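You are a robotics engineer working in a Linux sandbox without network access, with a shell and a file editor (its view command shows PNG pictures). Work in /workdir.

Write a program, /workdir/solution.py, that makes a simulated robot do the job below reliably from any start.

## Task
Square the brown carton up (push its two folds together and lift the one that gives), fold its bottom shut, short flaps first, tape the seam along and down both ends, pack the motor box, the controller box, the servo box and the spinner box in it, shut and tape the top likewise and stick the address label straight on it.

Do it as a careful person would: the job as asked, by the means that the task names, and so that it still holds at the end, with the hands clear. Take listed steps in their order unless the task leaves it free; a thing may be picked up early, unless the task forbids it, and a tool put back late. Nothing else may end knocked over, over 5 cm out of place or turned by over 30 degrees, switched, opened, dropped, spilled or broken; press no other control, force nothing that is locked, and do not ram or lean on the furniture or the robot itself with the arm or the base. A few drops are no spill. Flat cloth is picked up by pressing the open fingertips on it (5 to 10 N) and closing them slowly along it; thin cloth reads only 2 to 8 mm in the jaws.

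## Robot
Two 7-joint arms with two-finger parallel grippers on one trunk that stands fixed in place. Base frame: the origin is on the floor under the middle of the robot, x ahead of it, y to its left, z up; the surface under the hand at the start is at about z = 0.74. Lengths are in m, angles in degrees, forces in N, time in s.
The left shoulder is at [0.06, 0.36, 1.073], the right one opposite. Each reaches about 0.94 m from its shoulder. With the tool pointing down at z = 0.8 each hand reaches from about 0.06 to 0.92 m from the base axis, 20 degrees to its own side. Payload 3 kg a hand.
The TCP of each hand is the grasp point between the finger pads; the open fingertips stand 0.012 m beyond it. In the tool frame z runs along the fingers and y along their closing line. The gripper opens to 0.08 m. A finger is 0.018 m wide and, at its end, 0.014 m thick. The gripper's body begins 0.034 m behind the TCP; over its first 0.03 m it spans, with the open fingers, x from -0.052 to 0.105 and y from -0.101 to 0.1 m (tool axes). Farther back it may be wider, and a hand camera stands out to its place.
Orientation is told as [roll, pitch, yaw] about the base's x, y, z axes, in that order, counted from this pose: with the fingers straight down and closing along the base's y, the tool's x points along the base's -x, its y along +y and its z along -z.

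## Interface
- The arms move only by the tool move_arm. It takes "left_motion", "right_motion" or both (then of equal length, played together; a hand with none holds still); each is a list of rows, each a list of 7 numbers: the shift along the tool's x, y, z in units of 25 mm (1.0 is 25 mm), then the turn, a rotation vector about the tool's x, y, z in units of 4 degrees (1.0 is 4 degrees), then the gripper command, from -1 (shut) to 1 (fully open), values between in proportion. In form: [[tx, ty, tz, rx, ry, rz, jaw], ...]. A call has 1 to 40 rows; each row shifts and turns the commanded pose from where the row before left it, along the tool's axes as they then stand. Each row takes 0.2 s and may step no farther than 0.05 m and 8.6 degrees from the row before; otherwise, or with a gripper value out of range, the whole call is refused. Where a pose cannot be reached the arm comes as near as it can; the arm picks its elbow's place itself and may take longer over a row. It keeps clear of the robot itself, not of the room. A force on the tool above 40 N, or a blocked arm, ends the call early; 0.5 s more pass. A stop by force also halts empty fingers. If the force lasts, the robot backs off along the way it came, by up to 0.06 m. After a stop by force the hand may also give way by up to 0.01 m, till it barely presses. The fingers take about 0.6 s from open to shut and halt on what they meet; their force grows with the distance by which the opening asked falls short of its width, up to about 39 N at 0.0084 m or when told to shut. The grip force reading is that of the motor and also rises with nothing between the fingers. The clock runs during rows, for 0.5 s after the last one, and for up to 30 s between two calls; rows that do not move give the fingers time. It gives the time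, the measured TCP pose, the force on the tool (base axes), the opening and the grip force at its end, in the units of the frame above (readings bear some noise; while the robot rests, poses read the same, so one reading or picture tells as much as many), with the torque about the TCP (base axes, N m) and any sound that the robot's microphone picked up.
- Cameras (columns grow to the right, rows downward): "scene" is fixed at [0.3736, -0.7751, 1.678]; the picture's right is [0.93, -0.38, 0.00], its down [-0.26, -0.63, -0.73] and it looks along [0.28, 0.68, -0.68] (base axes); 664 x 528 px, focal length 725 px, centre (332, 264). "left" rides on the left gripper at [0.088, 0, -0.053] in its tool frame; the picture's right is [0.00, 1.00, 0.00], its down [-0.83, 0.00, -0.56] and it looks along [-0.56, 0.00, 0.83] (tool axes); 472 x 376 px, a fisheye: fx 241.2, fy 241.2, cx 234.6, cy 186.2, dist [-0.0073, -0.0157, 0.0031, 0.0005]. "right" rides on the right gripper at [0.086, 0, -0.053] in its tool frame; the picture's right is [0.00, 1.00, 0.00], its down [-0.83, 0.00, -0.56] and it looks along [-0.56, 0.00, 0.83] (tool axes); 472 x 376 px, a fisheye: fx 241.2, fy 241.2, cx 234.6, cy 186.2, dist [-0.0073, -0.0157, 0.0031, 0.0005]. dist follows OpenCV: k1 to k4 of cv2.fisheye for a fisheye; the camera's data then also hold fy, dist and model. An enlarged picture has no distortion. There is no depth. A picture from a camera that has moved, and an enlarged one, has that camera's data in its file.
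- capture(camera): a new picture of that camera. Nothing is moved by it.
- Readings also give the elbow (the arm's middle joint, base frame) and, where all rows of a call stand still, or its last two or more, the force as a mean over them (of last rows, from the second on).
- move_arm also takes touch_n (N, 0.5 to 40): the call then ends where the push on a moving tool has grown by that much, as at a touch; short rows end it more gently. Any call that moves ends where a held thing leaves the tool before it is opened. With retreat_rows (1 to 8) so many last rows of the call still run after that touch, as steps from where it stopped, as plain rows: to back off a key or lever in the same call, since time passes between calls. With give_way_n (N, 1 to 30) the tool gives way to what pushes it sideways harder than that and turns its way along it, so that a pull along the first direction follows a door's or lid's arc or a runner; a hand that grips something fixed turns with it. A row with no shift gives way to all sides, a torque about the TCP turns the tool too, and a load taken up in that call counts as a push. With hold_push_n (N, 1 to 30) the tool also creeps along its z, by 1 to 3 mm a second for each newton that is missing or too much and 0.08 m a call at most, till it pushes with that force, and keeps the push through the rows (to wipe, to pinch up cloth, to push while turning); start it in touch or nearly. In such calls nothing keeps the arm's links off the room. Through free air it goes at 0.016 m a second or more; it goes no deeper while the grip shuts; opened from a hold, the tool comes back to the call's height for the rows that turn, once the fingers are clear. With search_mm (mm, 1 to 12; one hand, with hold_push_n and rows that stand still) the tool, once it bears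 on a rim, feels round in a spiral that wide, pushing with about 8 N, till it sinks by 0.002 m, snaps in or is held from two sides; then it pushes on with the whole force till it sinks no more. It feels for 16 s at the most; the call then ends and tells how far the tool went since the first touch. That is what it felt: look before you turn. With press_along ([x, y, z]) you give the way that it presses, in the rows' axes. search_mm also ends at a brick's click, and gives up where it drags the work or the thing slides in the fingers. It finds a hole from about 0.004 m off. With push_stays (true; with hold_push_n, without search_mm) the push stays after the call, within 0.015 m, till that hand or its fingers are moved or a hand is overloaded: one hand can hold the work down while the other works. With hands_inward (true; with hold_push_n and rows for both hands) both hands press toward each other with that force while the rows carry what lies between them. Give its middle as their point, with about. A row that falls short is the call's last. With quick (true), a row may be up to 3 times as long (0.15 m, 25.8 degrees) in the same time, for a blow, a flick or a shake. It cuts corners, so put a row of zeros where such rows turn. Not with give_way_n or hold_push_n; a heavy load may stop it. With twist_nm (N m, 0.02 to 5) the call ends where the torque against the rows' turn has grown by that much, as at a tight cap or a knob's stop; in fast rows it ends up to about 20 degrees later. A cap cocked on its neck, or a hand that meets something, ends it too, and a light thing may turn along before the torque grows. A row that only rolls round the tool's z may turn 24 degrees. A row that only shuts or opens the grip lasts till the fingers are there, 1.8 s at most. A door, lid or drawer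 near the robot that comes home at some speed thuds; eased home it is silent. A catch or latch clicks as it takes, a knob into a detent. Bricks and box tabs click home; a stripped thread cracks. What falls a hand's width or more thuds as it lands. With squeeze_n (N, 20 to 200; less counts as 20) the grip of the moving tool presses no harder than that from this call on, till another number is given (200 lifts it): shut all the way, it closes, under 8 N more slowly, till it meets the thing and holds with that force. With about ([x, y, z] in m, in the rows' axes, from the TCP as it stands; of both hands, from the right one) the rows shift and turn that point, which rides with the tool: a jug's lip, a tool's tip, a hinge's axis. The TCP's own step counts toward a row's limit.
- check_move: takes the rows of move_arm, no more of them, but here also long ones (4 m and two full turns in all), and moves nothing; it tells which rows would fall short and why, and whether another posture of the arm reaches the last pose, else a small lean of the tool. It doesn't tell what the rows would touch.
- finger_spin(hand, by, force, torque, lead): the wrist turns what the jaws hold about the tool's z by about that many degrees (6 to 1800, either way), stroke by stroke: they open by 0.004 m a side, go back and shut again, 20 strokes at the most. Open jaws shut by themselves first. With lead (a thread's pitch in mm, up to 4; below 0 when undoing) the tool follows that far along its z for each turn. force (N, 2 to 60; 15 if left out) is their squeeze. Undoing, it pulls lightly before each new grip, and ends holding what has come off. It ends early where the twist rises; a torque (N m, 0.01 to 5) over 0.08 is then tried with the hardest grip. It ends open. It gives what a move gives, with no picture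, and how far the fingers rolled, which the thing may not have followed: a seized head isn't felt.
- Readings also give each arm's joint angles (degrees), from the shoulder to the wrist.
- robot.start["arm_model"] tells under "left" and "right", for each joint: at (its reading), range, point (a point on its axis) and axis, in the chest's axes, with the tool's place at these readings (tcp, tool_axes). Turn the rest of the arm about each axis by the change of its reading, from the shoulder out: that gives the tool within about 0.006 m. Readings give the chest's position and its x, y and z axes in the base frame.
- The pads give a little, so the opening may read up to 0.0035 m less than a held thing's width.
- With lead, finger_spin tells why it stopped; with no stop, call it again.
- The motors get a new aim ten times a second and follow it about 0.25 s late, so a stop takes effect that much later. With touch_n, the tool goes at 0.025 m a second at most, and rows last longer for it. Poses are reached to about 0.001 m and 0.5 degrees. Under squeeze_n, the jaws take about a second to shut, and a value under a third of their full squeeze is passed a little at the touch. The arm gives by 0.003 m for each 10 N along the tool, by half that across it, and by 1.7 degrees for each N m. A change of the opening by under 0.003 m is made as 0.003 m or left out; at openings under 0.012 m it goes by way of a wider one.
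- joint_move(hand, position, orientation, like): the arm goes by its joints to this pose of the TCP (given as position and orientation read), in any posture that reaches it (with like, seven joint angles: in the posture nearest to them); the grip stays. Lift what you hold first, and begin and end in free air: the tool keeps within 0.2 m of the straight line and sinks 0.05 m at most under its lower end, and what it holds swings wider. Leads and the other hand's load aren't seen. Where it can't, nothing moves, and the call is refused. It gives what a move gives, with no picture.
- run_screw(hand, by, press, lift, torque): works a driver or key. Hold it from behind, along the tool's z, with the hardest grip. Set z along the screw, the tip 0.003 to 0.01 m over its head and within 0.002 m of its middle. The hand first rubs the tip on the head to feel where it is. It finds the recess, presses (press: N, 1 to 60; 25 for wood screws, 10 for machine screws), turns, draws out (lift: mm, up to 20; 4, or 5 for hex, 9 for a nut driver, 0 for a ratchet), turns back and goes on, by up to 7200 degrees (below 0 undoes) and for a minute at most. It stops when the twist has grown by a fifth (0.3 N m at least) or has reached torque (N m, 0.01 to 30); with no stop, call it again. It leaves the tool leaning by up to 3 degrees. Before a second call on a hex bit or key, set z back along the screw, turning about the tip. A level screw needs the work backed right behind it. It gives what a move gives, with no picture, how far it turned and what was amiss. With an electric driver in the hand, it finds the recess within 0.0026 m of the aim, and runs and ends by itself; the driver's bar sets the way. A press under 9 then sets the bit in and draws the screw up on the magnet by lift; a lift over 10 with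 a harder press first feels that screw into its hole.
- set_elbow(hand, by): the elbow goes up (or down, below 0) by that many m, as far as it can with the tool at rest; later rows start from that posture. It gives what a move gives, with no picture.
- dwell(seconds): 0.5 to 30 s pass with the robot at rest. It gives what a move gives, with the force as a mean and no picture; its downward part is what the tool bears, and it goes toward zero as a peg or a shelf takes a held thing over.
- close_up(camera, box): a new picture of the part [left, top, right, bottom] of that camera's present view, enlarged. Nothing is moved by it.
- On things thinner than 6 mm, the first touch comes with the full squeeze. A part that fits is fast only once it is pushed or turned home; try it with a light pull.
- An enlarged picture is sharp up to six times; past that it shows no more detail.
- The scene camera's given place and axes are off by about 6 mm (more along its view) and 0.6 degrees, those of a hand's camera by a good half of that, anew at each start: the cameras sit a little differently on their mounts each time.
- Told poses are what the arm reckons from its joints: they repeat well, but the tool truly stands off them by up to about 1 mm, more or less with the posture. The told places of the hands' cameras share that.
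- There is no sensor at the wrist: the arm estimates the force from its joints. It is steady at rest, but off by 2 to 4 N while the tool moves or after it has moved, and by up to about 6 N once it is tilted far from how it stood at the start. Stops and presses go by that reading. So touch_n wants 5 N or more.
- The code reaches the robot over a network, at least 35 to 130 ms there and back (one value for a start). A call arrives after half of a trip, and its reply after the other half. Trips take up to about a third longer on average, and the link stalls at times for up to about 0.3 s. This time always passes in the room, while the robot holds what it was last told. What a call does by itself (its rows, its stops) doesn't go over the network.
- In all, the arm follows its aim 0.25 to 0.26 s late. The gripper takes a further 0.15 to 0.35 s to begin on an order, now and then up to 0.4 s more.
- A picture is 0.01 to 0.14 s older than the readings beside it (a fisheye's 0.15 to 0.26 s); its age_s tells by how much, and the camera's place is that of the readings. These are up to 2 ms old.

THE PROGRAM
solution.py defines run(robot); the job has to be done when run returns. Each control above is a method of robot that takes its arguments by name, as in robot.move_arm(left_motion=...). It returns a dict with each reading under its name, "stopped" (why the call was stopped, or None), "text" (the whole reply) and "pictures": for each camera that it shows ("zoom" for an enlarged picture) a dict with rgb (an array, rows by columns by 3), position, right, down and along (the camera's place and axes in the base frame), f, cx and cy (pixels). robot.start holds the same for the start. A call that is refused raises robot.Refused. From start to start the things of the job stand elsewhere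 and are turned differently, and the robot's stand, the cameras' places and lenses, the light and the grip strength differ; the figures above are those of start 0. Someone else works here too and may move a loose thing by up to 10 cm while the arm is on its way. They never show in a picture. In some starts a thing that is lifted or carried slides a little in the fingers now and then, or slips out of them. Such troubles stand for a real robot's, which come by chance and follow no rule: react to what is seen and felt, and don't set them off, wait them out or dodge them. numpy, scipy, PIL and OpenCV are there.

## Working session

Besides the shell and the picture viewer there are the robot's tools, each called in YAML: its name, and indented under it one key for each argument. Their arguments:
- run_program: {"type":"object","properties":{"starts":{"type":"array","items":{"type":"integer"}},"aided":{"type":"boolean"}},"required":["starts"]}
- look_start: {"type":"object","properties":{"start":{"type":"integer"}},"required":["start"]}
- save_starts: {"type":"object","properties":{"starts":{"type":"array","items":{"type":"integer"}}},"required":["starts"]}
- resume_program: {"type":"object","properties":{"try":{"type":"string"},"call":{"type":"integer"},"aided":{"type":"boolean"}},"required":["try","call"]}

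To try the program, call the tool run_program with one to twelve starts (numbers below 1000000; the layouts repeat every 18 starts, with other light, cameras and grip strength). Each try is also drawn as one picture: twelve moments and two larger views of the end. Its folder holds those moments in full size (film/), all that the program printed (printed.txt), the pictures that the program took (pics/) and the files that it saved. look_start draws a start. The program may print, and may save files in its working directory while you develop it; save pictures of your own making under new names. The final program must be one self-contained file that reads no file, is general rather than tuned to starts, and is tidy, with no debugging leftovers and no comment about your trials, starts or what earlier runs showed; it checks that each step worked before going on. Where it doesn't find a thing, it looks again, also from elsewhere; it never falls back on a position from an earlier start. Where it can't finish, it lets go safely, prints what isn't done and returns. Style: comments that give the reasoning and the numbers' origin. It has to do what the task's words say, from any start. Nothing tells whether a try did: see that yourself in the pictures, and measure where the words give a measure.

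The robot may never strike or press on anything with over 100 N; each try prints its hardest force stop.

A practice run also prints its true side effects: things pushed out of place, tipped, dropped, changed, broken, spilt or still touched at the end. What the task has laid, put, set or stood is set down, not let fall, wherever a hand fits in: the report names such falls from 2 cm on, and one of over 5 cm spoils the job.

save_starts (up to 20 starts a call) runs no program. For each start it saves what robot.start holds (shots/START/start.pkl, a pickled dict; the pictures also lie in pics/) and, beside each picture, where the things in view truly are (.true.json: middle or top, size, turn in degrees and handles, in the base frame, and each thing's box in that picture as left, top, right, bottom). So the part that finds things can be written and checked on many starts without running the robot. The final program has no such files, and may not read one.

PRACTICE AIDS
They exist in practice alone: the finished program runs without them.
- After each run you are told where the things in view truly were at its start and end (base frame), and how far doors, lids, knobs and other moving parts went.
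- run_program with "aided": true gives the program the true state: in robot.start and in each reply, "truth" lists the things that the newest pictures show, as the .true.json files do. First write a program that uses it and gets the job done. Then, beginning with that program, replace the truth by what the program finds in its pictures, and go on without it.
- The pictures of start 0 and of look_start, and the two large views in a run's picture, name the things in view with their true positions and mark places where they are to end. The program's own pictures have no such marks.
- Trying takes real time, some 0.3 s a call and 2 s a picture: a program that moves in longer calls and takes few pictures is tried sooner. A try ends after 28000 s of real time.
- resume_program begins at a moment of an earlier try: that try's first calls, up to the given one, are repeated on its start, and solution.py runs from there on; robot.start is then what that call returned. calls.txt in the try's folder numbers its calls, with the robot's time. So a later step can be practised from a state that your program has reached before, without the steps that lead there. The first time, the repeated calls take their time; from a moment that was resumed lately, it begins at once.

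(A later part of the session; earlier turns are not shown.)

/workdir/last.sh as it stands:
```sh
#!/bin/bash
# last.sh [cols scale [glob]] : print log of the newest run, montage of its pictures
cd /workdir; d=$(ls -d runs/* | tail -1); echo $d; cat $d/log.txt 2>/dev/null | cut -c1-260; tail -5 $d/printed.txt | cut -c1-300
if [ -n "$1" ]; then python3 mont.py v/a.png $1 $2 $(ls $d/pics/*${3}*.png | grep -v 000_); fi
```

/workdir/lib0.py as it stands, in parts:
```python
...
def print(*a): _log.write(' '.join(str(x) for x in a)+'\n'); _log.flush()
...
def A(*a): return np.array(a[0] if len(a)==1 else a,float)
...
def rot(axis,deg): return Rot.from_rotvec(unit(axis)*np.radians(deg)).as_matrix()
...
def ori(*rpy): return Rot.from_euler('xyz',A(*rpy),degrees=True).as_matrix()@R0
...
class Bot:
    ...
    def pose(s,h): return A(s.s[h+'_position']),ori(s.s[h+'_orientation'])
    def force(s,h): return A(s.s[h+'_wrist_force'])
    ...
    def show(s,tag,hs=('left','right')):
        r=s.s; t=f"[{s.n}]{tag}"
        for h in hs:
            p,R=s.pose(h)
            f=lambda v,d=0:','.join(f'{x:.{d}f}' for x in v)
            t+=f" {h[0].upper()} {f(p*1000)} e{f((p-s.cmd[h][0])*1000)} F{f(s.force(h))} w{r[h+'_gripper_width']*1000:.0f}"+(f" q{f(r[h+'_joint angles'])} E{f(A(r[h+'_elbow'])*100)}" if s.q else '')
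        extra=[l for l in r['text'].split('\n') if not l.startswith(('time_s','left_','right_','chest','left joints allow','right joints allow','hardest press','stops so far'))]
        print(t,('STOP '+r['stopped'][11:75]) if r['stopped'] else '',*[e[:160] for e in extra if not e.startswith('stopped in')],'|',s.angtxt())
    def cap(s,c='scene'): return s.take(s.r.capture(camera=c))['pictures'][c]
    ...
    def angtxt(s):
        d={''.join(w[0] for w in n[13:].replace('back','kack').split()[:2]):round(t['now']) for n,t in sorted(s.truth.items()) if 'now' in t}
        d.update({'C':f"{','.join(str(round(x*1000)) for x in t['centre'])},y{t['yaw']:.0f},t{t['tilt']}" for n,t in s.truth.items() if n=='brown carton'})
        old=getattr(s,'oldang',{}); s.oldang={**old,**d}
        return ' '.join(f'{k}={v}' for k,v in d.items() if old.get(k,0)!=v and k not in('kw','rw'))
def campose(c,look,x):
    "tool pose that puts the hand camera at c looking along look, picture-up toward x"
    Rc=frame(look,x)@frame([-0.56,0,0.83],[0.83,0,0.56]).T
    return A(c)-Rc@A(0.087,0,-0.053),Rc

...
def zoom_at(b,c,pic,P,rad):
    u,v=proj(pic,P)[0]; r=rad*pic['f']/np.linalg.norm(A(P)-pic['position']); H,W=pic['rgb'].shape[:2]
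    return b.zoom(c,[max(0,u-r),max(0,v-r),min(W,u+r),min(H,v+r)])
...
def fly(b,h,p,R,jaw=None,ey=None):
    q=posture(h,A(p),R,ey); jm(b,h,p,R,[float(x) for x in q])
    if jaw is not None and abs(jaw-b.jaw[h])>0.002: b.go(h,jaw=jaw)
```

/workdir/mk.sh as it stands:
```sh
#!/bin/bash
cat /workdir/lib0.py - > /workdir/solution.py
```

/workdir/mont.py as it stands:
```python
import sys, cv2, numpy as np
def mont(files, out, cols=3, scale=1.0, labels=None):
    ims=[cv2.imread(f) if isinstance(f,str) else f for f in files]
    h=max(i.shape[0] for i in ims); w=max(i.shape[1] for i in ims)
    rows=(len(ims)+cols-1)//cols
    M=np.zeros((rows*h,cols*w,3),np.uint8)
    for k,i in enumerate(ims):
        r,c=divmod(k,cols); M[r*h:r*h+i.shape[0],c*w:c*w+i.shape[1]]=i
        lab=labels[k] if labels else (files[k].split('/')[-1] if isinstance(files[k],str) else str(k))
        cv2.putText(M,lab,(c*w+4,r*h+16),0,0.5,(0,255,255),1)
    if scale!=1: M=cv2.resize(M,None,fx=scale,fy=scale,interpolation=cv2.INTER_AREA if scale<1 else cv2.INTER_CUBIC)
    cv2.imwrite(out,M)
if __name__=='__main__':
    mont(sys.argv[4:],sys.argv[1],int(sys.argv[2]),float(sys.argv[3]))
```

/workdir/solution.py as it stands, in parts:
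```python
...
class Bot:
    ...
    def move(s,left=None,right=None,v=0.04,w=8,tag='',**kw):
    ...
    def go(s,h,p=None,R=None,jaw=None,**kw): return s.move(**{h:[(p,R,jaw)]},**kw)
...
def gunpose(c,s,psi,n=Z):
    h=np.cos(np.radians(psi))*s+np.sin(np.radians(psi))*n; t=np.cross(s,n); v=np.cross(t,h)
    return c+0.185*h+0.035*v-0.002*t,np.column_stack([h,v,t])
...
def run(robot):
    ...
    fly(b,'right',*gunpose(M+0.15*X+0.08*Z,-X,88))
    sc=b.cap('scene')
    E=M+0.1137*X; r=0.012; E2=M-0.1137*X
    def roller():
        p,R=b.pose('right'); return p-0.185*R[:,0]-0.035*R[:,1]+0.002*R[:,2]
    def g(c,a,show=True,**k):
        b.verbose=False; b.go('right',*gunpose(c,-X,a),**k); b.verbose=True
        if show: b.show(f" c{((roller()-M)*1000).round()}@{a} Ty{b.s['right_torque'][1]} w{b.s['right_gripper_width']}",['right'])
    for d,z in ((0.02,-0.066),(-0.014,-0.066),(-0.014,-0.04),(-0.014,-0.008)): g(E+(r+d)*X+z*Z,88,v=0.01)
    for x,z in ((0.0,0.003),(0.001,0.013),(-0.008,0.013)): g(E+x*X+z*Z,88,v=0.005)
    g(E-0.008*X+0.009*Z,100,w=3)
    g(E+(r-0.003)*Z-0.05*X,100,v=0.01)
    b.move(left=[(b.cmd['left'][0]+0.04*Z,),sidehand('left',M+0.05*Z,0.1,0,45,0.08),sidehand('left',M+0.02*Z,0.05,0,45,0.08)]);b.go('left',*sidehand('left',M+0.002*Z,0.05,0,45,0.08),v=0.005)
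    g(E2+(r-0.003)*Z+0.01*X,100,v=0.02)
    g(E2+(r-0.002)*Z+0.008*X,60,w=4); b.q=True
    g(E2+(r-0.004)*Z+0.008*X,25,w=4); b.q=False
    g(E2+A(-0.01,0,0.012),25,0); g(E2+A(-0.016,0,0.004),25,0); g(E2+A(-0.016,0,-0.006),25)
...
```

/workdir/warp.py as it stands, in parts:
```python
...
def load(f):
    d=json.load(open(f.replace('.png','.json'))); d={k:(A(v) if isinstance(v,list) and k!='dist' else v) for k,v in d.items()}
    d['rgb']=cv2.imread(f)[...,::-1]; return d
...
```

View /workdir/v/a.png

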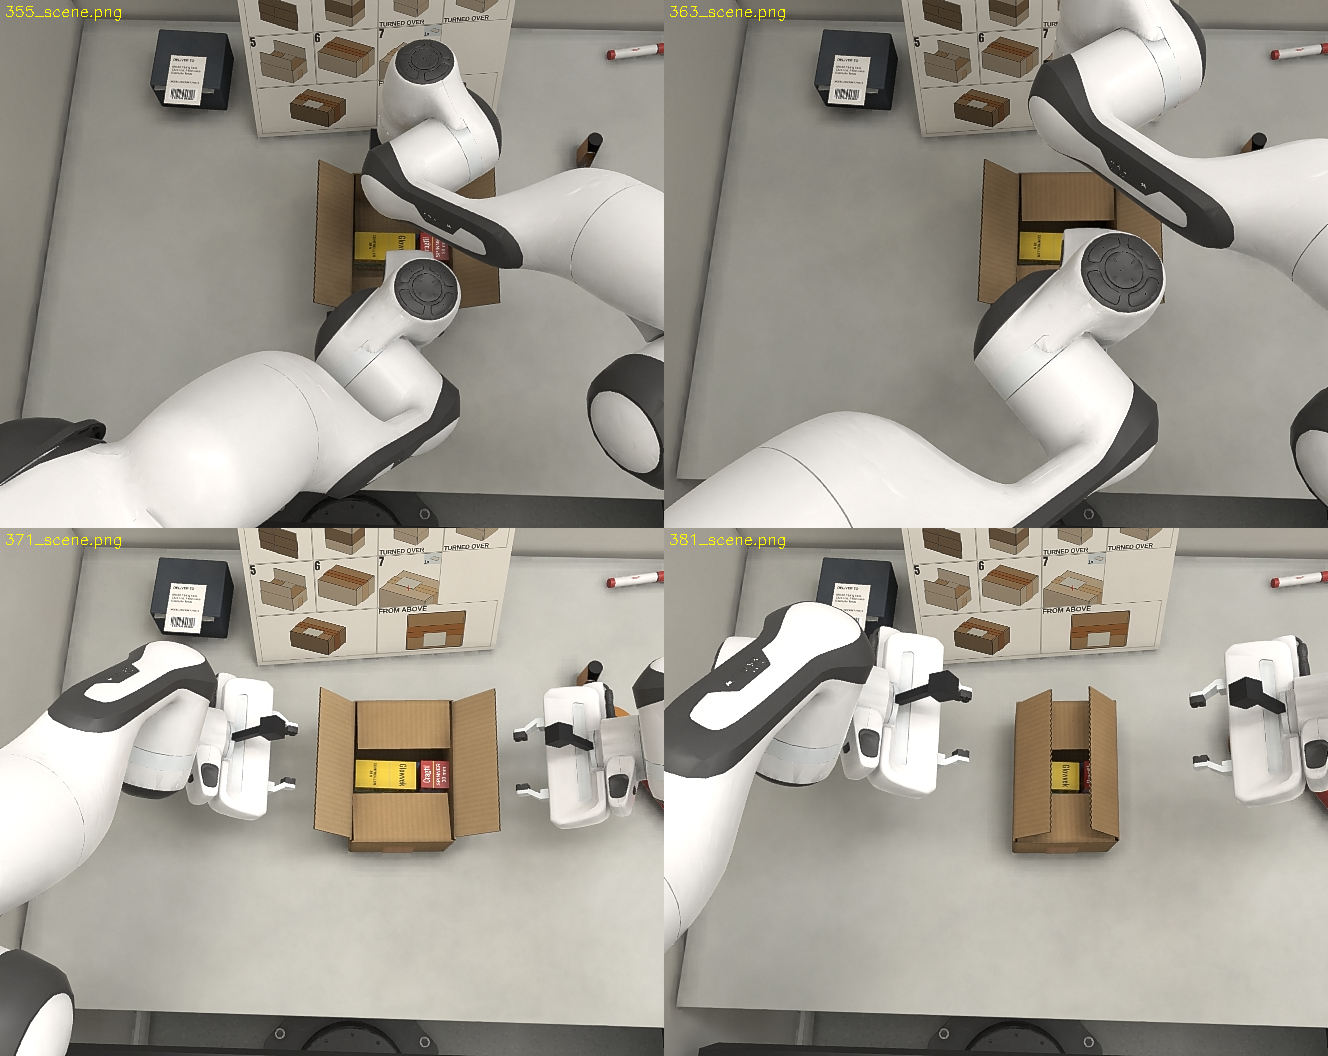

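```bash
cd /workdir; tail -4 runs/044_start15/calls.txt | cut -c1-250; cat runs/044_start15/printed.txt | tail -5 | cut -c1-300; cat runs/033_start15/log.txt | cut -c1-170 | head -24; ls runs/044_start15/film
```

```text
346 533.8 s move_arm
347 535.2 s move_arm
348 537.6 s move_arm
349 539.7 s move_arm
[1] L 512,-53,929 e-2,-1,7 F-6,-3,14 w79 R 845,-52,1071 e-1,-0,1 F-1,-1,-4 w22  | kb=90 kt=5 fb=90 lb=90 lw=88 rb=90 C=585,-125,864,y0,t90
[ 0.5885 -0.0485  0.914 ]
[3] c[146.   0. -70.]@88 Ty0.31 w0.0218 R 762,-51,1031 e-0,-1,1 F-2,-0,-3 w22  | 
[4] c[113.   0. -70.]@88 Ty-1.09 w0.0218 R 731,-52,1032 e2,-2,2 F6,-0,-5 w22  | 
[5] c[113.   0. -40.]@88 Ty-0.96 w0.0221 R 731,-53,1061 e2,-2,1 F4,0,-6 w22  heard: rip | 
[6] c[113.   0.  -8.]@88 Ty-0.91 w0.0221 R 731,-52,1093 e1,-2,1 F5,-1,-5 w22  heard: rip | 
[7] c[114.   0.   3.]@88 Ty-0.2 w0.0221 R 731,-52,1105 e0,-1,2 F2,-1,-2 w22  heard: rip | 
[8] c[115.   0.  13.]@88 Ty0.06 w0.0218 R 732,-51,1113 e-0,-0,0 F0,-1,-5 w22  | 
[9] c[106.   0.  13.]@88 Ty0.06 w0.0218 R 722,-51,1114 e-0,-0,1 F0,-1,-3 w22  | 
[10] c[106.   0.   9.]@100 Ty0.46 w0.0218 R 761,-51,1103 e0,-0,3 F-2,-0,4 w22  | 
[11] c[64.  0.  9.]@100 Ty0.43 w0.0218 R 719,-51,1103 e0,-1,4 F1,-1,4 w22  heard: rip | 
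[12] L 514,-50,960 e0,2,-1 F1,-2,-0 w80 q44,13,0,124,-37,30,74 E17,26,136  | C=585,-126,864,y0,t90
[13] L 590,67,973 e1,1,0 F-1,-5,2 w80 q13,14,9,122,62,46,65 E21,31,136  | 
[14] L 589,18,942 e1,1,-0 F-1,-1,-0 w80 q18,20,9,118,65,41,65 E23,29,134  | C=585,-127,864,y0,t90
[15] L 589,17,929 e1,1,4 F-2,-2,11 w79 q18,21,9,118,67,40,63 E24,29,134  | 
[16] c[-104.    0.    9.]@100 Ty0.47 w0.0218 R 552,-51,1102 e0,-0,3 F1,-0,5 w22  heard: rip, rip | 
[17] c[-106.    0.   10.]@60 Ty-0.11 w0.0218 R 421,-51,1102 e0,-1,0 F-0,0,1 w22  | 
[18] c[-106.    0.    8.]@22 Ty-0.05 w0.0218 R 324,-53,1024 e-0,-2,0 F-1,-1,-1 w22 q12,-17,13,168,112,82,-40 E4,-35,140  heard: rip, rip | 
[19] c[-114.    0.    6.]@22 Ty-0.44 w0.0218 R 316,-52,1022 e-0,-2,1 F0,-1,-1 w22  | 
[20] c[-118.    0.    5.]@22 Ty-0.27 w0.0218 R 312,-52,1022 e-0,-1,1 F-2,-0,2 w22  | 
[21] c[-121.    0.    3.]@22 Ty0.39 w0.0218 R 308,-52,1019 e-1,-2,-0 F-3,-0,-2 w22  | 
[22] c[-123.    0.    0.]@22 Ty0.04 w0.0218 R 306,-52,1016 e-1,-2,0 F-3,-0,0 w22  | C=586,-127,864,y0,t90
[23] c[-123.    0.  -20.]@20 Ty-1.02 w0.0227 R 300,-51,994 e-4,-1,4 F-15,0,12 w23  | C=592,-125,864,y1,t90
[24] c[-123.    0.  -40.]@20 Ty0.33 w0.0221 R 304,-53,970 e1,-2,0 F-1,0,-2 w22  heard: rip | C=596,-125,864,y3,t90
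00_452s.png
01_452s.png
02_476s.png
03_476s.png
04_488s.png
05_488s.png
06_516s.png
07_516s.png
08_516s.png
09_516s.png
10_540s.png
11_540s.png
```

```bash
cd /workdir; python3 - <<'E'
s=open('solution.py').read()
s=s.replace("""        b.verbose=False; b.go('right',*gunpose(c,-X,a),**k); b.verbose=True
""","""        a0=getattr(b,'a',88); b.a=a; p,R=b.cmd['right']; c0=p-0.185*R[:,0]-0.035*R[:,1]+0.002*R[:,2]; n=int(abs(a-a0)/4)+1
        b.verbose=False; b.move(right=[gunpose(c0+(c-c0)*t,-X,a0+(a-a0)*t) for t in np.arange(1,n+1)/n],**k); b.verbose=True
""").replace("((0.02,-0.066),(-0.014,-0.066),(-0.014,-0.04),(-0.014,-0.008))","((0.02,-0.066),(-0.014,-0.066),(-0.014,-0.06),(-0.014,-0.054),(-0.014,-0.048),(-0.014,-0.042),(-0.014,-0.036),(-0.014,-0.03),(-0.014,-0.024),(-0.014,-0.018),(-0.014,-0.008))")
open('solution.py','w').write(s)
E
```

```text
(no output)
```

resume_program:
  try: "043_start15"
  call: 321
  aided: true

```text
start 15: the program ran to its end; ended at 594 s after 71 calls; force stops 0; side effects: none; picture: runs/045_start15/film.png
truly, at the start (base frame, m): brown carton middle [0.557, -0.014, 0.742], turned -97.0 degrees; motor box middle [0.553, 0.176, 0.759], turned 133.0 degrees; brown carton inside top [0.515, -0.009, 0.818], turned -97.0 degrees; controller box middle [0.615, 0.366, 0.752], turned 172.0 degrees; servo box middle [0.74, 0.17, 0.755], turned 126.0 degrees; spinner box middle [0.753, 0.278, 0.76], turned 90.0 degrees; address label middle [0.868, 0.314, 0.815], turned -92.0 degrees; brown carton back wall middle [0.538, -0.163, 0.751], turned to 178.0 degrees (shut 90.0, open 0.0); brown carton back top flap middle [0.624, -0.174, 0.751], turned to 0.0 degrees (shut 90.0, open 0.0); brown carton back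 bottom flap middle [0.452, -0.152, 0.751], turned to 0.0 degrees (shut 90.0, open 0.0); brown carton front top flap middle [0.643, -0.025, 0.742], turned to 0.0 degrees (shut 90.0, open 0.0); brown carton left wall middle [0.561, 0.021, 0.748], turned to 2.0 degrees (shut 90.0, open 0.0); brown carton front bottom flap middle [0.471, -0.003, 0.742], turned to 0.0 degrees (shut 90.0, open 0.0); brown carton left top flap middle [0.643, 0.01, 0.748], turned to 0.0 degrees (shut 90.0, open 0.0); brown carton left bottom flap middle [0.48, 0.031, 0.748], turned to 0.0 degrees (shut 90.0, open 0.0); red tape gun middle [0.641, -0.413, 0.769], turned 35.0 degrees
truly, at the end (base frame, m): brown carton middle [0.595, -0.122, 0.79], turned -179.0 degrees; servo box middle [0.591, -0.095, 0.758], turned 91.0 degrees; spinner box middle [0.591, -0.098, 0.793], turned 1.0 degrees; address label middle [0.868, 0.314, 0.815], turned -92.0 degrees; brown carton back top flap middle [0.587, -0.007, 0.838], turned to 90.1 degrees (shut 90.0, open 0.0); brown carton back wall middle [0.586, 0.031, 0.79], turned to 92.5 degrees (shut 90.0, open 0.0); brown carton right top flap middle [0.516, -0.045, 0.829], turned to 97.2 degrees (shut 90.0, open 0.0); brown carton left top flap middle [0.665, -0.046, 0.828], turned to 99.7 degrees (shut 90.0, open 0.0); brown carton front top flap middle [0.594, -0.084, 0.838], turned to 90.1 degrees (shut 90.0, open 0.0); brown carton right wall middle [0.479, -0.047, 0.79], turned to 87.5 degrees (shut 90.0, open 0.0); brown carton left wall middle [0.702, -0.044, 0.79], turned to 87.5 degrees (shut 90.0, open 0.0); brown carton right bottom flap middle [0.517, -0.045, 0.745], turned to 89.7 degrees (shut 90.0, open 0.0); leaflet middle [0.917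, -0.003, 0.873], turned -84.0 degrees; label feeder middle [0.906, 0.313, 0.777], turned -92.0 degrees; red tape gun middle [0.643, -0.413, 0.769], turned 35.0 degrees
truly, parts that move: brown carton back wall turns from 90 (shut) to 0 (open) degrees: 178 at the start, 92.4 to 178 on the way, 92.5 at the end; brown carton back top flap turns from 90 (shut) to 0 (open) degrees: 0 at the start, 0 to 90.2 on the way, 90.1 at the end; brown carton back bottom flap turns from 90 (shut) to 0 (open) degrees: 0 at the start, 0 to 0 on the way, 0 at the end; brown carton front top flap turns from 90 (shut) to 0 (open) degrees: 0 at the start, 0 to 90.1 on the way, 90.1 at the end; brown carton left wall turns from 90 (shut) to 0 (open) degrees: 2 at the start, 2 to 87.6 on the way, 87.5 at the end; brown carton front bottom flap turns from 90 (shut) to 0 (open) degrees: 0 at the start, 0 to 0 on the way, 0 at the end; brown carton left top flap turns from 90 (shut) to 0 (open) degrees: 0 at the start, 0 to 99.8 on the way, 99.7 at the end; brown carton left bottom flap turns from 90 (shut) to 0 (open) degrees: 0 at the start, 0 to 89.7 on the way, 89.7 at the end
```

```bash
cd /workdir; ./last.sh 4 0.9 zoom | tail -n +8
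```

```text
[17] c[120.  -1. -66.]@88 Ty-1.09 w0.0221 R 728,-51,963 e0,-1,1 F8,-0,-3 w22  heard: rip | C=590,-125,790,y180,t90
[18] c[119.  -1. -60.]@88 Ty-0.96 w0.0221 R 728,-51,969 e0,-1,1 F5,1,-5 w22  heard: rip | 
[19] c[119.  -1. -54.]@88 Ty-0.91 w0.0221 R 728,-51,975 e0,-1,1 F5,-0,-5 w22  | 
[20] c[119.  -1. -48.]@88 Ty-1.11 w0.0221 R 728,-50,981 e1,-1,1 F6,0,-5 w22  heard: snap, rip | 
[21] c[119.  -1. -42.]@88 Ty-1.01 w0.0221 R 728,-51,987 e1,-1,1 F3,-2,-6 w22  | 
[22] c[119.  -1. -35.]@88 Ty-0.87 w0.0221 R 728,-51,994 e0,-1,2 F5,1,-6 w22  heard: rip | 
[23] c[119.  -1. -29.]@88 Ty-0.92 w0.0221 R 727,-51,999 e0,-1,1 F6,-1,-6 w22  | 
[24] c[119.  -1. -24.]@88 Ty-0.74 w0.0221 R 728,-51,1005 e0,-1,1 F6,0,-6 w22  | 
[25] c[119.  -1. -18.]@88 Ty-1.21 w0.0224 R 727,-51,1011 e0,-1,1 F4,-0,-6 w22  heard: rip | 
[26] c[119.  -1.  -8.]@88 Ty-1.03 w0.0224 R 727,-51,1021 e-0,-1,1 F5,1,-6 w22  | 
[27] c[114.  -1.   3.]@88 Ty-0.28 w0.0224 R 728,-50,1031 e-1,-0,0 F1,-0,-5 w22  | 
[28] c[113.  -0.  13.]@88 Ty0.28 w0.0218 R 729,-50,1041 e-2,-0,0 F-1,-0,-5 w22  | ft=87
[29] c[104.   0.  14.]@88 Ty0.14 w0.0218 R 720,-50,1042 e-2,1,1 F0,-0,-4 w22  | kt=88 ft=88
[30] c[103.  -1.  12.]@100 Ty0.61 w0.0218 R 758,-50,1029 e-1,-0,2 F-1,-1,4 w22  heard: rip | kt=90 ft=90
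[31] c[60. -0. 12.]@100 Ty0.4 w0.0218 R 716,-50,1029 e-2,0,2 F1,-0,4 w22  heard: rip | 
[32] L 587,17,870 e-0,0,-0 F0,-1,2 w80  | 
[33] L 586,16,855 e-1,-0,3 F-2,-2,11 w80  | 
[34] c[-106.    0.   11.]@100 Ty0.45 w0.0218 R 549,-49,1028 e-1,1,2 F1,0,3 w22  heard: rip, rip | 
[35] c[-107.    1.   10.]@60 Ty0.17 w0.0218 R 418,-48,1029 e-1,2,-0 F-0,0,-0 w22  | 
[36] c[-107.    0.    9.]@25 Ty0.13 w0.0218 R 327,-48,960 e-2,2,0 F1,-0,-0 w22 q14,-1,10,165,113,83,-50 E13,-33,139  | 
[39] c[-131.    0.   -6.]@25 Ty0.22 w0.0218 R 302,-49,946 e-2,1,-0 F-1,-0,-4 w22  | 
[40] c[-14.2   0.4  -6.8] Ty0.78 R 307,-48,946 e0,0,0 F-5,-0,-4 w22  heard: rip | 
[41] c[-11.6   1.4 -15.9] Ty-0.94 R 304,-48,929 e0,0,0 F-13,-2,12 w22  | C=595,-123,790,y-180,t90
[42] c[-15.8   2.7 -26.4] Ty-1.07 R 299,-48,918 e0,0,0 F-15,-2,12 w23  | C=596,-123,790,y-179,t90
[43] c[-21.4  -0.  -50.5] Ty0.32 R 299,-49,901 e0,0,0 F-1,0,-4 w22  | 
[44] c[-138.   -0.  -51.]@25 Ty0.58 w0.0221 R 296,-50,900 e-1,0,-1 F-0,0,-4 w22  | 
[45] c[-138.   -0.  -81.]@30 Ty0.23 w0.0221 R 306,-50,884 e-1,0,-1 F-2,-0,-3 w22  | 
[47] c[-138.   -0.  -81.]@40 Ty0.41 w0.0221 R 330,-50,907 e-1,0,-0 F-2,0,-5 w22  | rb=90 C=595,-123,790,y-179,t90
[48] c[-138.    0.  -80.]@44 Ty0.21 w0.0221 R 340,-50,915 e-1,0,-0 F-2,0,-4 w22  | 
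[49] c[-138.    0.  -80.]@48 Ty0.27 w0.0221 R 351,-50,922 e-1,0,-1 F-2,-0,-6 w22  | 
[50] c[-137.    1.  -81.]@52 Ty0.19 w0.0221 R 363,-50,928 e-0,0,-1 F-2,-1,-4 w22  | 
[51] c[-168.    1.  -80.]@52 Ty0.33 w0.0221 R 332,-49,929 e-1,1,-0 F-0,-1,-4 w22  | 
[52] c[-214.   -0.   59.]@52 Ty0.19 w0.0221 R 287,-50,1068 e-0,-0,-1 F-0,1,-6 w22  heard: snap | 
[53] L 586,97,901 e-0,0,-1 F2,-2,1 w80  | C=595,-122,790,y-179,t90
```

View /workdir/v/a.png

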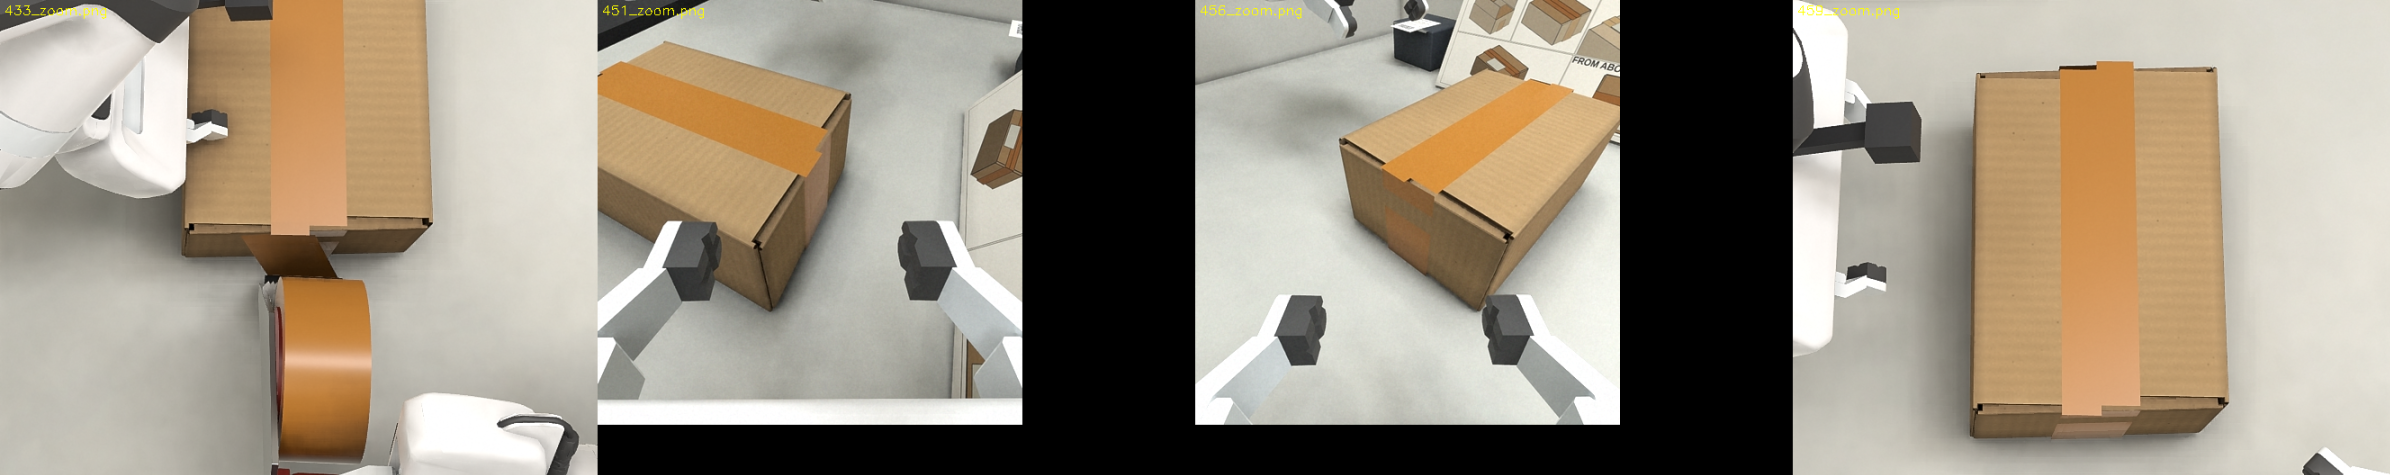

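```bash
cd /workdir
cut -c1-150 runs/035_start15/log.txt | tail -22; cut -c1-150 runs/034_start15/log.txt | head -22
```

```text
[1] L 589,17,928 e0,0,6 F-4,-3,24 w80  | kb=90 fb=90 lb=90 lw=88 rb=90 C=585,-127,864,y0,t90
       {'name': 'brown carton left bottom flap', 'centre': [0.515, -0.052, 0.908], 'handles': [[0.546, -0.029, 0.908]], 'axis': [0.05, 1.0, 0.0], 'piv
       {'name': 'brown carton left wall', 'centre': [0.477, -0.05, 0.864], 'axis': [0.0, 0.0, 1.0], 'pivot': [0.482, 0.025, 0.864], 'now': 87.5}
[6] c[-11.   0.   0.]@22 Ty0.17 R 305,-51,1016 e-0,1,-0 F-3,-1,-4 w22  | 
[9] c[-11.   0.  -5.]@22 Ty0.59 R 304,-51,1010 e-1,1,-0 F-6,-0,-4 w22  heard: rip | 
[12] c[-11.   0. -10.]@22 Ty0.73 R 304,-51,1006 e-1,1,-0 F-6,-0,-4 w22  | C=586,-127,864,y0,t90
[15] c[-11.   0. -15.]@22 Ty0.66 R 304,-51,1000 e-2,1,-0 F-8,-0,-2 w22  | 
[18] c[-11.   0. -20.]@22 Ty0.57 R 304,-51,996 e-1,1,-0 F-6,-0,-3 w22  | 
[21] c[-11.   0. -30.]@22 Ty0.7 R 304,-51,986 e-1,1,1 F-8,1,-1 w22  | 
[23] c[-11.   0. -30.]@22 Ty0.53 R 304,-51,986 e-1,1,0 F-8,-1,-2 w22  | 
[24] c[-11.   0. -35.]@22 Ty0.68 R 304,-51,982 e-1,1,1 F-7,0,-3 w22  | C=587,-127,864,y0,t90
[25] c[-11.   0. -40.]@22 Ty0.7 R 304,-51,977 e-1,1,1 F-7,-0,-2 w22  | 
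[26] c[-11.   0. -50.]@22 Ty0.56 R 305,-51,966 e-1,1,1 F-6,0,-2 w22  heard: rip | 
[27] c[-11.   0. -45.]@22 Ty0.56 R 305,-52,971 e-0,1,0 F-4,0,-6 w22  | 
[28] c[-11.   0. -40.]@22 Ty0.66 R 305,-52,976 e-0,0,0 F-4,-0,-5 w22  | 
[29] c[-11.   0. -30.]@22 Ty0.78 R 305,-52,986 e-0,0,0 F-3,-1,-7 w22  | 
[30] c[-11.   0. -20.]@22 Ty0.78 R 305,-51,996 e-0,1,-0 F-3,0,-7 w22  | 
[31] c[-11.   0. -10.]@22 Ty0.6 R 305,-51,1006 e0,1,-0 F-6,-1,-5 w22  heard: rip | 
[32] c[-11.   0.  -5.]@22 Ty0.55 R 305,-51,1011 e0,1,-0 F-5,-2,-6 w22  | 
[33] c[-11.   0.   0.]@22 Ty0.35 R 307,-52,1016 e1,1,0 F-0,-1,-5 w22  | 
[1] L 589,17,928 e0,0,7 F-5,-2,27 w80  | kb=90 kt=4 fb=90 lb=90 lw=88 rb=90 C=585,-127,864,y0,t90
[3] c[-114.    0.    8.]@28 Ty-0.24 w0.0218 R 327,-52,1040 e-1,0,0 F-1,-0,-3 w22  | 
[4] c[-122.    0.    8.]@28 Ty0.36 w0.0218 R 320,-52,1040 e0,0,-0 F-0,-1,-4 w22  | 
[5] c[-128.    0.    2.]@28 Ty0.16 w0.0218 R 314,-52,1033 e0,0,-0 F-0,-1,-4 w22  | 
[6] c[-128.    0.  -10.]@28 Ty0.14 w0.0218 R 314,-52,1022 e0,0,-0 F0,0,-3 w22  | 
[7] c[-126.    0.  -10.]@28 Ty0.52 w0.0218 R 315,-52,1021 e-1,0,-0 F-4,1,-3 w22  heard: rip | 
[8] c[-124.    0.  -10.]@28 Ty0.64 w0.0218 R 316,-51,1022 e-2,1,-0 F-10,1,0 w22  | C=586,-127,864,y0,t90
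[9] c[-122.    0.  -10.]@28 Ty0.64 w0.0218 R 317,-51,1022 e-3,1,0 F-9,-2,-0 w22  | C=587,-127,864,y0,t90
[10] c[-121.    0.  -10.]@28 Ty0.73 w0.0218 R 318,-51,1022 e-3,1,0 F-12,-1,1 w22  | C=588,-127,864,y0,t90
[11] c[-121.    0.  -20.]@28 Ty-0.53 w0.0218 R 316,-50,1016 e-5,2,4 F-19,-1,14 w22  | C=590,-126,864,y1,t90
[12] c[-121.    0.  -40.]@28 Ty0.29 w0.0221 R 321,-52,992 e0,0,-0 F-1,-1,-3 w22  | C=595,-124,864,y1,t90
[13] c[-121.    0.  -70.]@28 Ty0.53 w0.0221 R 321,-51,962 e-0,1,0 F-2,-2,-3 w22  | C=594,-124,864,y1,t90
[15] c[-130.    0.  -70.]@28 Ty0.17 w0.0221 R 311,-52,962 e-1,0,0 F-0,1,-4 w22  | kt=6
[16] c[-130.    0.  -70.]@45 Ty0.4 w0.0221 R 353,-51,1000 e0,1,0 F-3,1,-4 w22  | 
[17] c[-130.    0.  -70.]@50 Ty0.32 w0.0221 R 367,-51,1008 e0,1,0 F-2,-0,-5 w22  | 
[18] c[-130.    0.  -70.]@53 Ty0.22 w0.0221 R 375,-51,1013 e-0,1,-0 F-2,-2,-5 w22  | C=594,-125,864,y1,t90
[19] c[-130.    0.  -70.]@56 Ty0.2 w0.0221 R 384,-51,1017 e-0,1,-0 F-2,-1,-4 w22  | 
[20] c[-130.    0.  -70.]@60 Ty0.81 w0.0221 R 393,-50,1024 e-4,2,2 F-14,-1,2 w22  | C=594,-124,864,y1,t90
[21] c[-164.    0.  -60.]@60 Ty0.34 w0.0221 R 362,-51,1032 e-0,1,-0 F1,-0,-6 w22  | C=594,-125,864,y1,t90
[22] c[-214.    0.   60.]@60 Ty0.21 w0.0221 R 313,-52,1151 e0,0,-1 F-1,-0,-5 w22  heard: snap | 
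[23] L 589,98,967 e-0,1,-5 F1,-4,-0 w80  | kt=1 C=590,-136,864,y1,t90
[24] R 400,-300,1119 e0,1,-1 F-0,1,-4 w22  | 
```

```bash
cd /workdir; ./mk.sh <<'E'
def run(robot):
    b=Bot(robot); b.q=False; b.verbose=False
    b.go('left',b.cmd['left'][0]-0.008*Z)
    M=A(0.587,-0.048,0.8417); E2=M-0.1137*X
    def g(x,z,a,**k):
        b.go('right',*gunpose(E2+A(x,0,z)/1000,-X,a),**k); f=b.force('right'); return f"{z}:{f[0]:.0f},{f[2]+4.5:.0f},{b.s['right_torque'][1]:.1f}{'r' if 'rip' in b.s['text'] else ''}"
    for a,x in ((25,-11),(25,-9.5),(35,-9),(15,-10.5)):
        g(-17,-4,a,w=4); g(-17,-4,a); o=[]
        for z in range(-4,-40,-3):
            o.append(g(x,z,a,v=0.003))
            if b.force('right')[2]>5: break
        print(a,x,' '.join(o),b.angtxt()); g(-17,z,a)
    g(-15,-14,25,w=4); b.go('left',b.cmd['left'][0]+0.06*Z+0.05*Y)
    P=E2+A(-0.015,0,0)
    fly(b,'left',*campose(P+A(0,0.2,0.12),A(0,-1,-0.3),Z)); b.go('left',*campose(P+A(0,0.2,0.02),A(0,-1,-0.1),Z))
    pic=b.cap('left'); zoom_at(b,'left',pic,P,0.06)
E
```

```text
(no output)
```

resume_program:
  try: "045_start15"
  call: 360
  aided: true

```text
start 15: the program ran to its end; ended at 590 s after 46 calls; force stops 0; side effects: parcel gun is still touched; picture: runs/046_start15/film.png
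truly, at the start (base frame, m): brown carton middle [0.557, -0.014, 0.742], turned -97.0 degrees; motor box middle [0.553, 0.176, 0.759], turned 133.0 degrees; brown carton inside top [0.515, -0.009, 0.818], turned -97.0 degrees; controller box middle [0.615, 0.366, 0.752], turned 172.0 degrees; servo box middle [0.74, 0.17, 0.755], turned 126.0 degrees; spinner box middle [0.753, 0.278, 0.76], turned 90.0 degrees; address label middle [0.868, 0.314, 0.815], turned -92.0 degrees; brown carton back wall middle [0.538, -0.163, 0.751], turned to 178.0 degrees (shut 90.0, open 0.0); brown carton back top flap middle [0.624, -0.174, 0.751], turned to 0.0 degrees (shut 90.0, open 0.0); brown carton back bottom flap middle [0.452, -0.152, 0.751], turned to 0.0 degrees (shut 90.0, open 0.0); brown carton front top flap middle [0.643, -0.025, 0.742], turned to 0.0 degrees (shut 90.0, open 0.0); brown carton left wall middle [0.561, 0.021, 0.748], turned to 2.0 degrees (shut 90.0, open 0.0); brown carton front bottom flap middle [0.471, -0.003, 0.742], turned to 0.0 degrees (shut 90.0, open 0.0); brown carton left top flap middle [0.643, 0.01, 0.748], turned to 0.0 degrees (shut 90.0, open 0.0); brown carton left bottom flap middle [0.48, 0.031, 0.748], turned to 0.0 degrees (shut 90.0, open 0.0); red tape gun middle [0.641, -0.413, 0.769], turned 35.0 degrees
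truly, at the end (base frame, m): brown carton middle [0.593, -0.121, 0.79], turned -179.0 degrees; address label middle [0.868, 0.314, 0.815], turned -92.0 degrees; red tape gun middle [0.355, -0.048, 0.935], turned -1.0 degrees; brown carton right top flap middle [0.514, -0.045, 0.829], turned to 97.1 degrees (shut 90.0, open 0.0); brown carton right wall middle [0.476, -0.047, 0.79], turned to 87.5 degrees (shut 90.0, open 0.0); brown carton back top flap middle [0.584, -0.006, 0.838], turned to 90.4 degrees (shut 90.0, open 0.0); brown carton back wall middle [0.583, 0.032, 0.79], turned to 92.5 degrees (shut 90.0, open 0.0); brown carton front top flap middle [0.592, -0.083, 0.838], turned to 90.0 degrees (shut 90.0, open 0.0); brown carton left top flap middle [0.662, -0.044, 0.828], turned to 99.6 degrees (shut 90.0, open 0.0); brown carton left wall middle [0.7, -0.042, 0.79], turned to 87.5 degrees (shut 90.0, open 0.0)
truly, parts that move: brown carton back wall turns from 90 (shut) to 0 (open) degrees: 178 at the start, 92.4 to 178 on the way, 92.5 at the end; brown carton back top flap turns from 90 (shut) to 0 (open) degrees: 0 at the start, 0 to 90.5 on the way, 90.4 at the end; brown carton back bottom flap turns from 90 (shut) to 0 (open) degrees: 0 at the start, 0 to 0 on the way, 0 at the end; brown carton front top flap turns from 90 (shut) to 0 (open) degrees: 0 at the start, 0 to 90.1 on the way, 90 at the end; brown carton left wall turns from 90 (shut) to 0 (open) degrees: 2 at the start, 2 to 87.5 on the way, 87.5 at the end; brown carton front bottom flap turns from 90 (shut) to 0 (open) degrees: 0 at the start, 0 to 0 on the way, 0 at the end; brown carton left top flap turns from 90 (shut) to 0 (open) degrees: 0 at the start, 0 to 99.8 on the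 way, 99.6 at the end; brown carton left bottom flap turns from 90 (shut) to 0 (open) degrees: 0 at the start, 0 to 89.7 on the way, 89.7 at the end
```

```bash
cd /workdir; ./last.sh 2 1.5 zoom
```

```text
runs/046_start15
25 -11 -4:-9,4,0.4r -7:-6,2,0.8r -10:-6,2,0.9r -13:-8,4,0.7r -16:-10,8,0.5r -19:-13,12,-0.0r kt=90 ft=90 lb=90 lt=100 rt=97 C=591,-125,790,y180,t90
25 -9.5 -4:-10,4,0.7r -7:-9,2,1.0r -10:-8,2,1.1r -13:-10,5,0.7r -16:-14,10,0.7r 
35 -9 -4:-8,1,1.0r -7:-7,0,1.0r -10:-8,5,0.7r -13:-12,13,0.4r 
15 -10.5 -4:-6,4,0.4r -7:-7,2,0.8r -10:-6,1,0.7r -13:-7,1,0.8r -16:-5,2,0.6r -19:-7,2,0.7r -22:-7,2,0.9r -25:-8,2,0.8r -28:-6,4,0.7r -31:-6,1,0.8r -34:-5,2,0.7r -37:-8,2,0.7r C=592,-125,790,y180,t90
```

View /workdir/v/a.png

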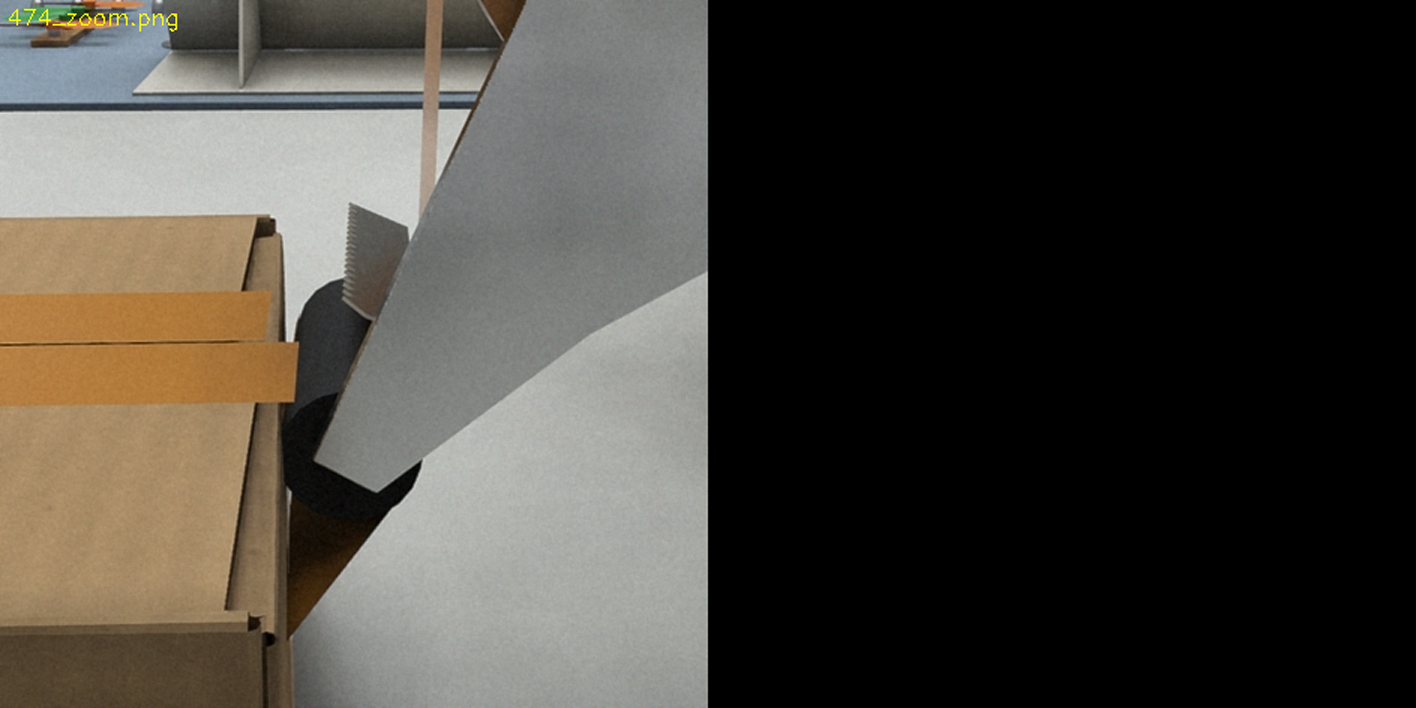

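```bash
cd /workdir
grep -o '"name": "[^"]*"' shots/0/pics/000_scene.true.json | sort -u | tr '\n' ' '; python3 -c "
import json
d=json.load(open('shots/0/pics/000_scene.true.json')); print([k for k in d]); 
for t in d['things']:
    if 'label' in t['name']: print(t)
for k in d:
    if k!='things': print(k,str(d[k])[:600])"
./mk.sh <<'E'
def run(robot):
    b=Bot(robot); b.q=False; b.verbose=False
    b.go('left',b.cmd['left'][0]-0.004*Z)
    M=A(0.587,-0.048,0.8417); E2=M-0.1137*X; b.a=100
    H=A(0.575,-0.481,0.769); u=rot(Z,35)@X; G=H+0.05*u
    def roller():
        p,R=b.pose('right'); return p-0.185*R[:,0]-0.035*R[:,1]+0.002*R[:,2]
    def g(c,a,show=True,**k):
        a0=b.a; b.a=a; p,R=b.cmd['right']; c0=p-0.185*R[:,0]-0.035*R[:,1]+0.002*R[:,2]; n=int(abs(a-a0)/4)+1
        b.verbose=False; b.move(right=[gunpose(c0+(c-c0)*t,-X,a0+(a-a0)*t) for t in np.arange(1,n+1)/n],**k); b.verbose=True
        if show: b.show(f" c{((roller()-E2)*1000).round()}@{a} Ty{b.s['right_torque'][1]}",['right'])
    g(E2+A(0.004,0,0.019),100,0); b.q=True; g(E2+A(-0.012,0,0.016),12); g(E2+A(-0.017,0,0.004),12,0); g(E2+A(-0.017,0,-0.012),12); b.q=False
    def push(d,n):
        R=b.cmd['right'][1]
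        b.verbose=False; b.move(right=[(b.cmd['right'][0]+d*k/n,) for k in range(1,n+1)],hold_push_n=7,press_along=[float(x) for x in R.T@X]); b.verbose=True
        b.show(f" c{((roller()-E2)*1000).round(1)} Ty{b.s['right_torque'][1]}",['right'])
    push(0*Z,6); push(-0.03*Z,8)
    c=roller()-0.006*X; g(c,12); g(c,25); c[2]=M[2]-0.072; g(c,35,v=0.01)
    for a in (45,49,52,55,58,61): g(c,a,w=3)
    g(c-0.03*X,55,v=0.005)
    g(E2-0.1*X+0.06*Z,52,v=0.01)
    b.go('left',b.cmd['left'][0]+0.15*Z+0.08*Y); b.verbose=False
    b.go('right',A(0.40,-0.3,1.12))
    fly(b,'right',G+0.2*Z,ori(0,0,35)); b.go('right',G+0.02*Z); b.go('right',G+0.002*Z,v=0.005); b.go('right',jaw=0.06); b.go('right',G+0.2*Z)
    e=E2; d=A(-0.12,-0.05,0.1)
    fly(b,'right',*campose(e+d+0.1*Z,-d-0.03*Z,Z));b.go('right',b.cmd['right'][0]-0.1*Z)
    pic=b.cap('right'); zoom_at(b,'right',pic,e-0.03*Z,0.09); b.go('right',b.cmd['right'][0]+0.15*Z-0.2*Y)
    e=A(0.85,0.314,0.815)
    for d in (A(-0.03,-0.18,0.06),A(-0.15,-0.03,0.12)):
        fly(b,'left',*campose(e+d+0.15*Z,-d,Z));b.go('left',b.cmd['left'][0]-0.15*Z)
        pic=b.cap('left'); zoom_at(b,'left',pic,e,0.08); b.go('left',b.cmd['left'][0]+0.15*Z)
E
```

```text
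"name": "address label" "name": "brown carton back top flap" "name": "brown carton back wall" "name": "brown carton front bottom flap" "name": "brown carton front top flap" "name": "brown carton inside" "name": "brown carton left bottom flap" "name": "brown carton left top flap" "name": "brown carton left wall" "name": "brown carton right top flap" "name": "brown carton" "name": "controller box" "name": "motor box" "name": "red tape gun" "name": "servo box" "name": "spinner box" ['time_s', 'things']
{'name': 'address label', 'centre': [0.888, 0.305, 0.815], 'size': [0.06, 0.09, 0.0], 'yaw': -100.0, 'tilt': 0, 'foot_top_z': [0.814, 0.816], 'box': [346, 163, 397, 186]}
time_s 0.0
```

resume_program:
  try: "045_start15"
  call: 355
  aided: true

```text
start 15: the program crashed; ended at 591 s after 30 calls; force stops 0; side effects: none; picture: runs/047_start15/film.png
truly, at the start (base frame, m): brown carton middle [0.557, -0.014, 0.742], turned -97.0 degrees; motor box middle [0.553, 0.176, 0.759], turned 133.0 degrees; brown carton inside top [0.515, -0.009, 0.818], turned -97.0 degrees; controller box middle [0.615, 0.366, 0.752], turned 172.0 degrees; servo box middle [0.74, 0.17, 0.755], turned 126.0 degrees; spinner box middle [0.753, 0.278, 0.76], turned 90.0 degrees; address label middle [0.868, 0.314, 0.815], turned -92.0 degrees; brown carton back wall middle [0.538, -0.163, 0.751], turned to 178.0 degrees (shut 90.0, open 0.0); brown carton back top flap middle [0.624, -0.174, 0.751], turned to 0.0 degrees (shut 90.0, open 0.0); brown carton back bottom flap middle [0.452, -0.152, 0.751], turned to 0.0 degrees (shut 90.0, open 0.0); brown carton front top flap middle [0.643, -0.025, 0.742], turned to 0.0 degrees (shut 90.0, open 0.0); brown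 carton left wall middle [0.561, 0.021, 0.748], turned to 2.0 degrees (shut 90.0, open 0.0); brown carton front bottom flap middle [0.471, -0.003, 0.742], turned to 0.0 degrees (shut 90.0, open 0.0); brown carton left top flap middle [0.643, 0.01, 0.748], turned to 0.0 degrees (shut 90.0, open 0.0); brown carton left bottom flap middle [0.48, 0.031, 0.748], turned to 0.0 degrees (shut 90.0, open 0.0); red tape gun middle [0.641, -0.413, 0.769], turned 35.0 degrees
truly, at the end (base frame, m): brown carton middle [0.592, -0.123, 0.79], turned -180.0 degrees; servo box middle [0.589, -0.096, 0.758], turned 91.0 degrees; spinner box middle [0.588, -0.099, 0.793], turned 0.0 degrees; address label middle [0.868, 0.314, 0.815], turned -92.0 degrees; brown carton back top flap middle [0.585, -0.008, 0.838], turned to 90.3 degrees (shut 90.0, open 0.0); brown carton right wall middle [0.476, -0.047, 0.79], turned to 87.5 degrees (shut 90.0, open 0.0); brown carton right top flap middle [0.514, -0.045, 0.829], turned to 97.2 degrees (shut 90.0, open 0.0); brown carton back wall middle [0.585, 0.031, 0.79], turned to 92.5 degrees (shut 90.0, open 0.0); brown carton left top flap middle [0.663, -0.047, 0.828], turned to 99.7 degrees (shut 90.0, open 0.0); brown carton front top flap middle [0.592, -0.085, 0.838], turned to 90.0 degrees (shut 90.0, open 0.0); brown carton right bottom flap middle [0.515, -0.045, 0.745], turned to 89.7 degrees (shut 90.0, open 0.0); brown carton left wall middle [0.7, -0.045, 0.79], turned to 87.5 degrees (shut 90.0, open 0.0); leaflet middle [0.917, -0.003, 0.873], turned -84.0 degrees; red tape gun middle [0.643, -0.413, 0.769], turned 35.0 degrees; label feeder middle [0.906, 0.313, 0.777], turned -92.0 degrees
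truly, parts that move: brown carton back wall turns from 90 (shut) to 0 (open) degrees: 178 at the start, 92.4 to 178 on the way, 92.5 at the end; brown carton back top flap turns from 90 (shut) to 0 (open) degrees: 0 at the start, 0 to 90.3 on the way, 90.3 at the end; brown carton back bottom flap turns from 90 (shut) to 0 (open) degrees: 0 at the start, 0 to 0 on the way, 0 at the end; brown carton front top flap turns from 90 (shut) to 0 (open) degrees: 0 at the start, 0 to 90.1 on the way, 90 at the end; brown carton left wall turns from 90 (shut) to 0 (open) degrees: 2 at the start, 2 to 87.5 on the way, 87.5 at the end; brown carton front bottom flap turns from 90 (shut) to 0 (open) degrees: 0 at the start, 0 to 0 on the way, 0 at the end; brown carton left top flap turns from 90 (shut) to 0 (open) degrees: 0 at the start, 0 to 99.8 on the way, 99.7 at the end; brown carton left bottom flap turns from 90 (shut) to 0 (open) degrees: 0 at the start, 0 to 89.7 on the way, 89.7 at the end
Traceback (most recent call last):
  File "solution.py", line 185, in run
    fly(b,'left',*campose(e+d+0.15*Z,-d,Z));b.go('left',b.cmd['left'][0]-0.15*Z)
    ~~~^^^^^^^^^^^^^^^^^^^^^^^^^^^^^^^^^^^^
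  File "solution.py", line 154, in fly
    q=posture(h,A(p),R,ey); jm(b,h,p,R,[float(x) for x in q])
                                                          ^
TypeError: 'NoneType' object is not iterable
```

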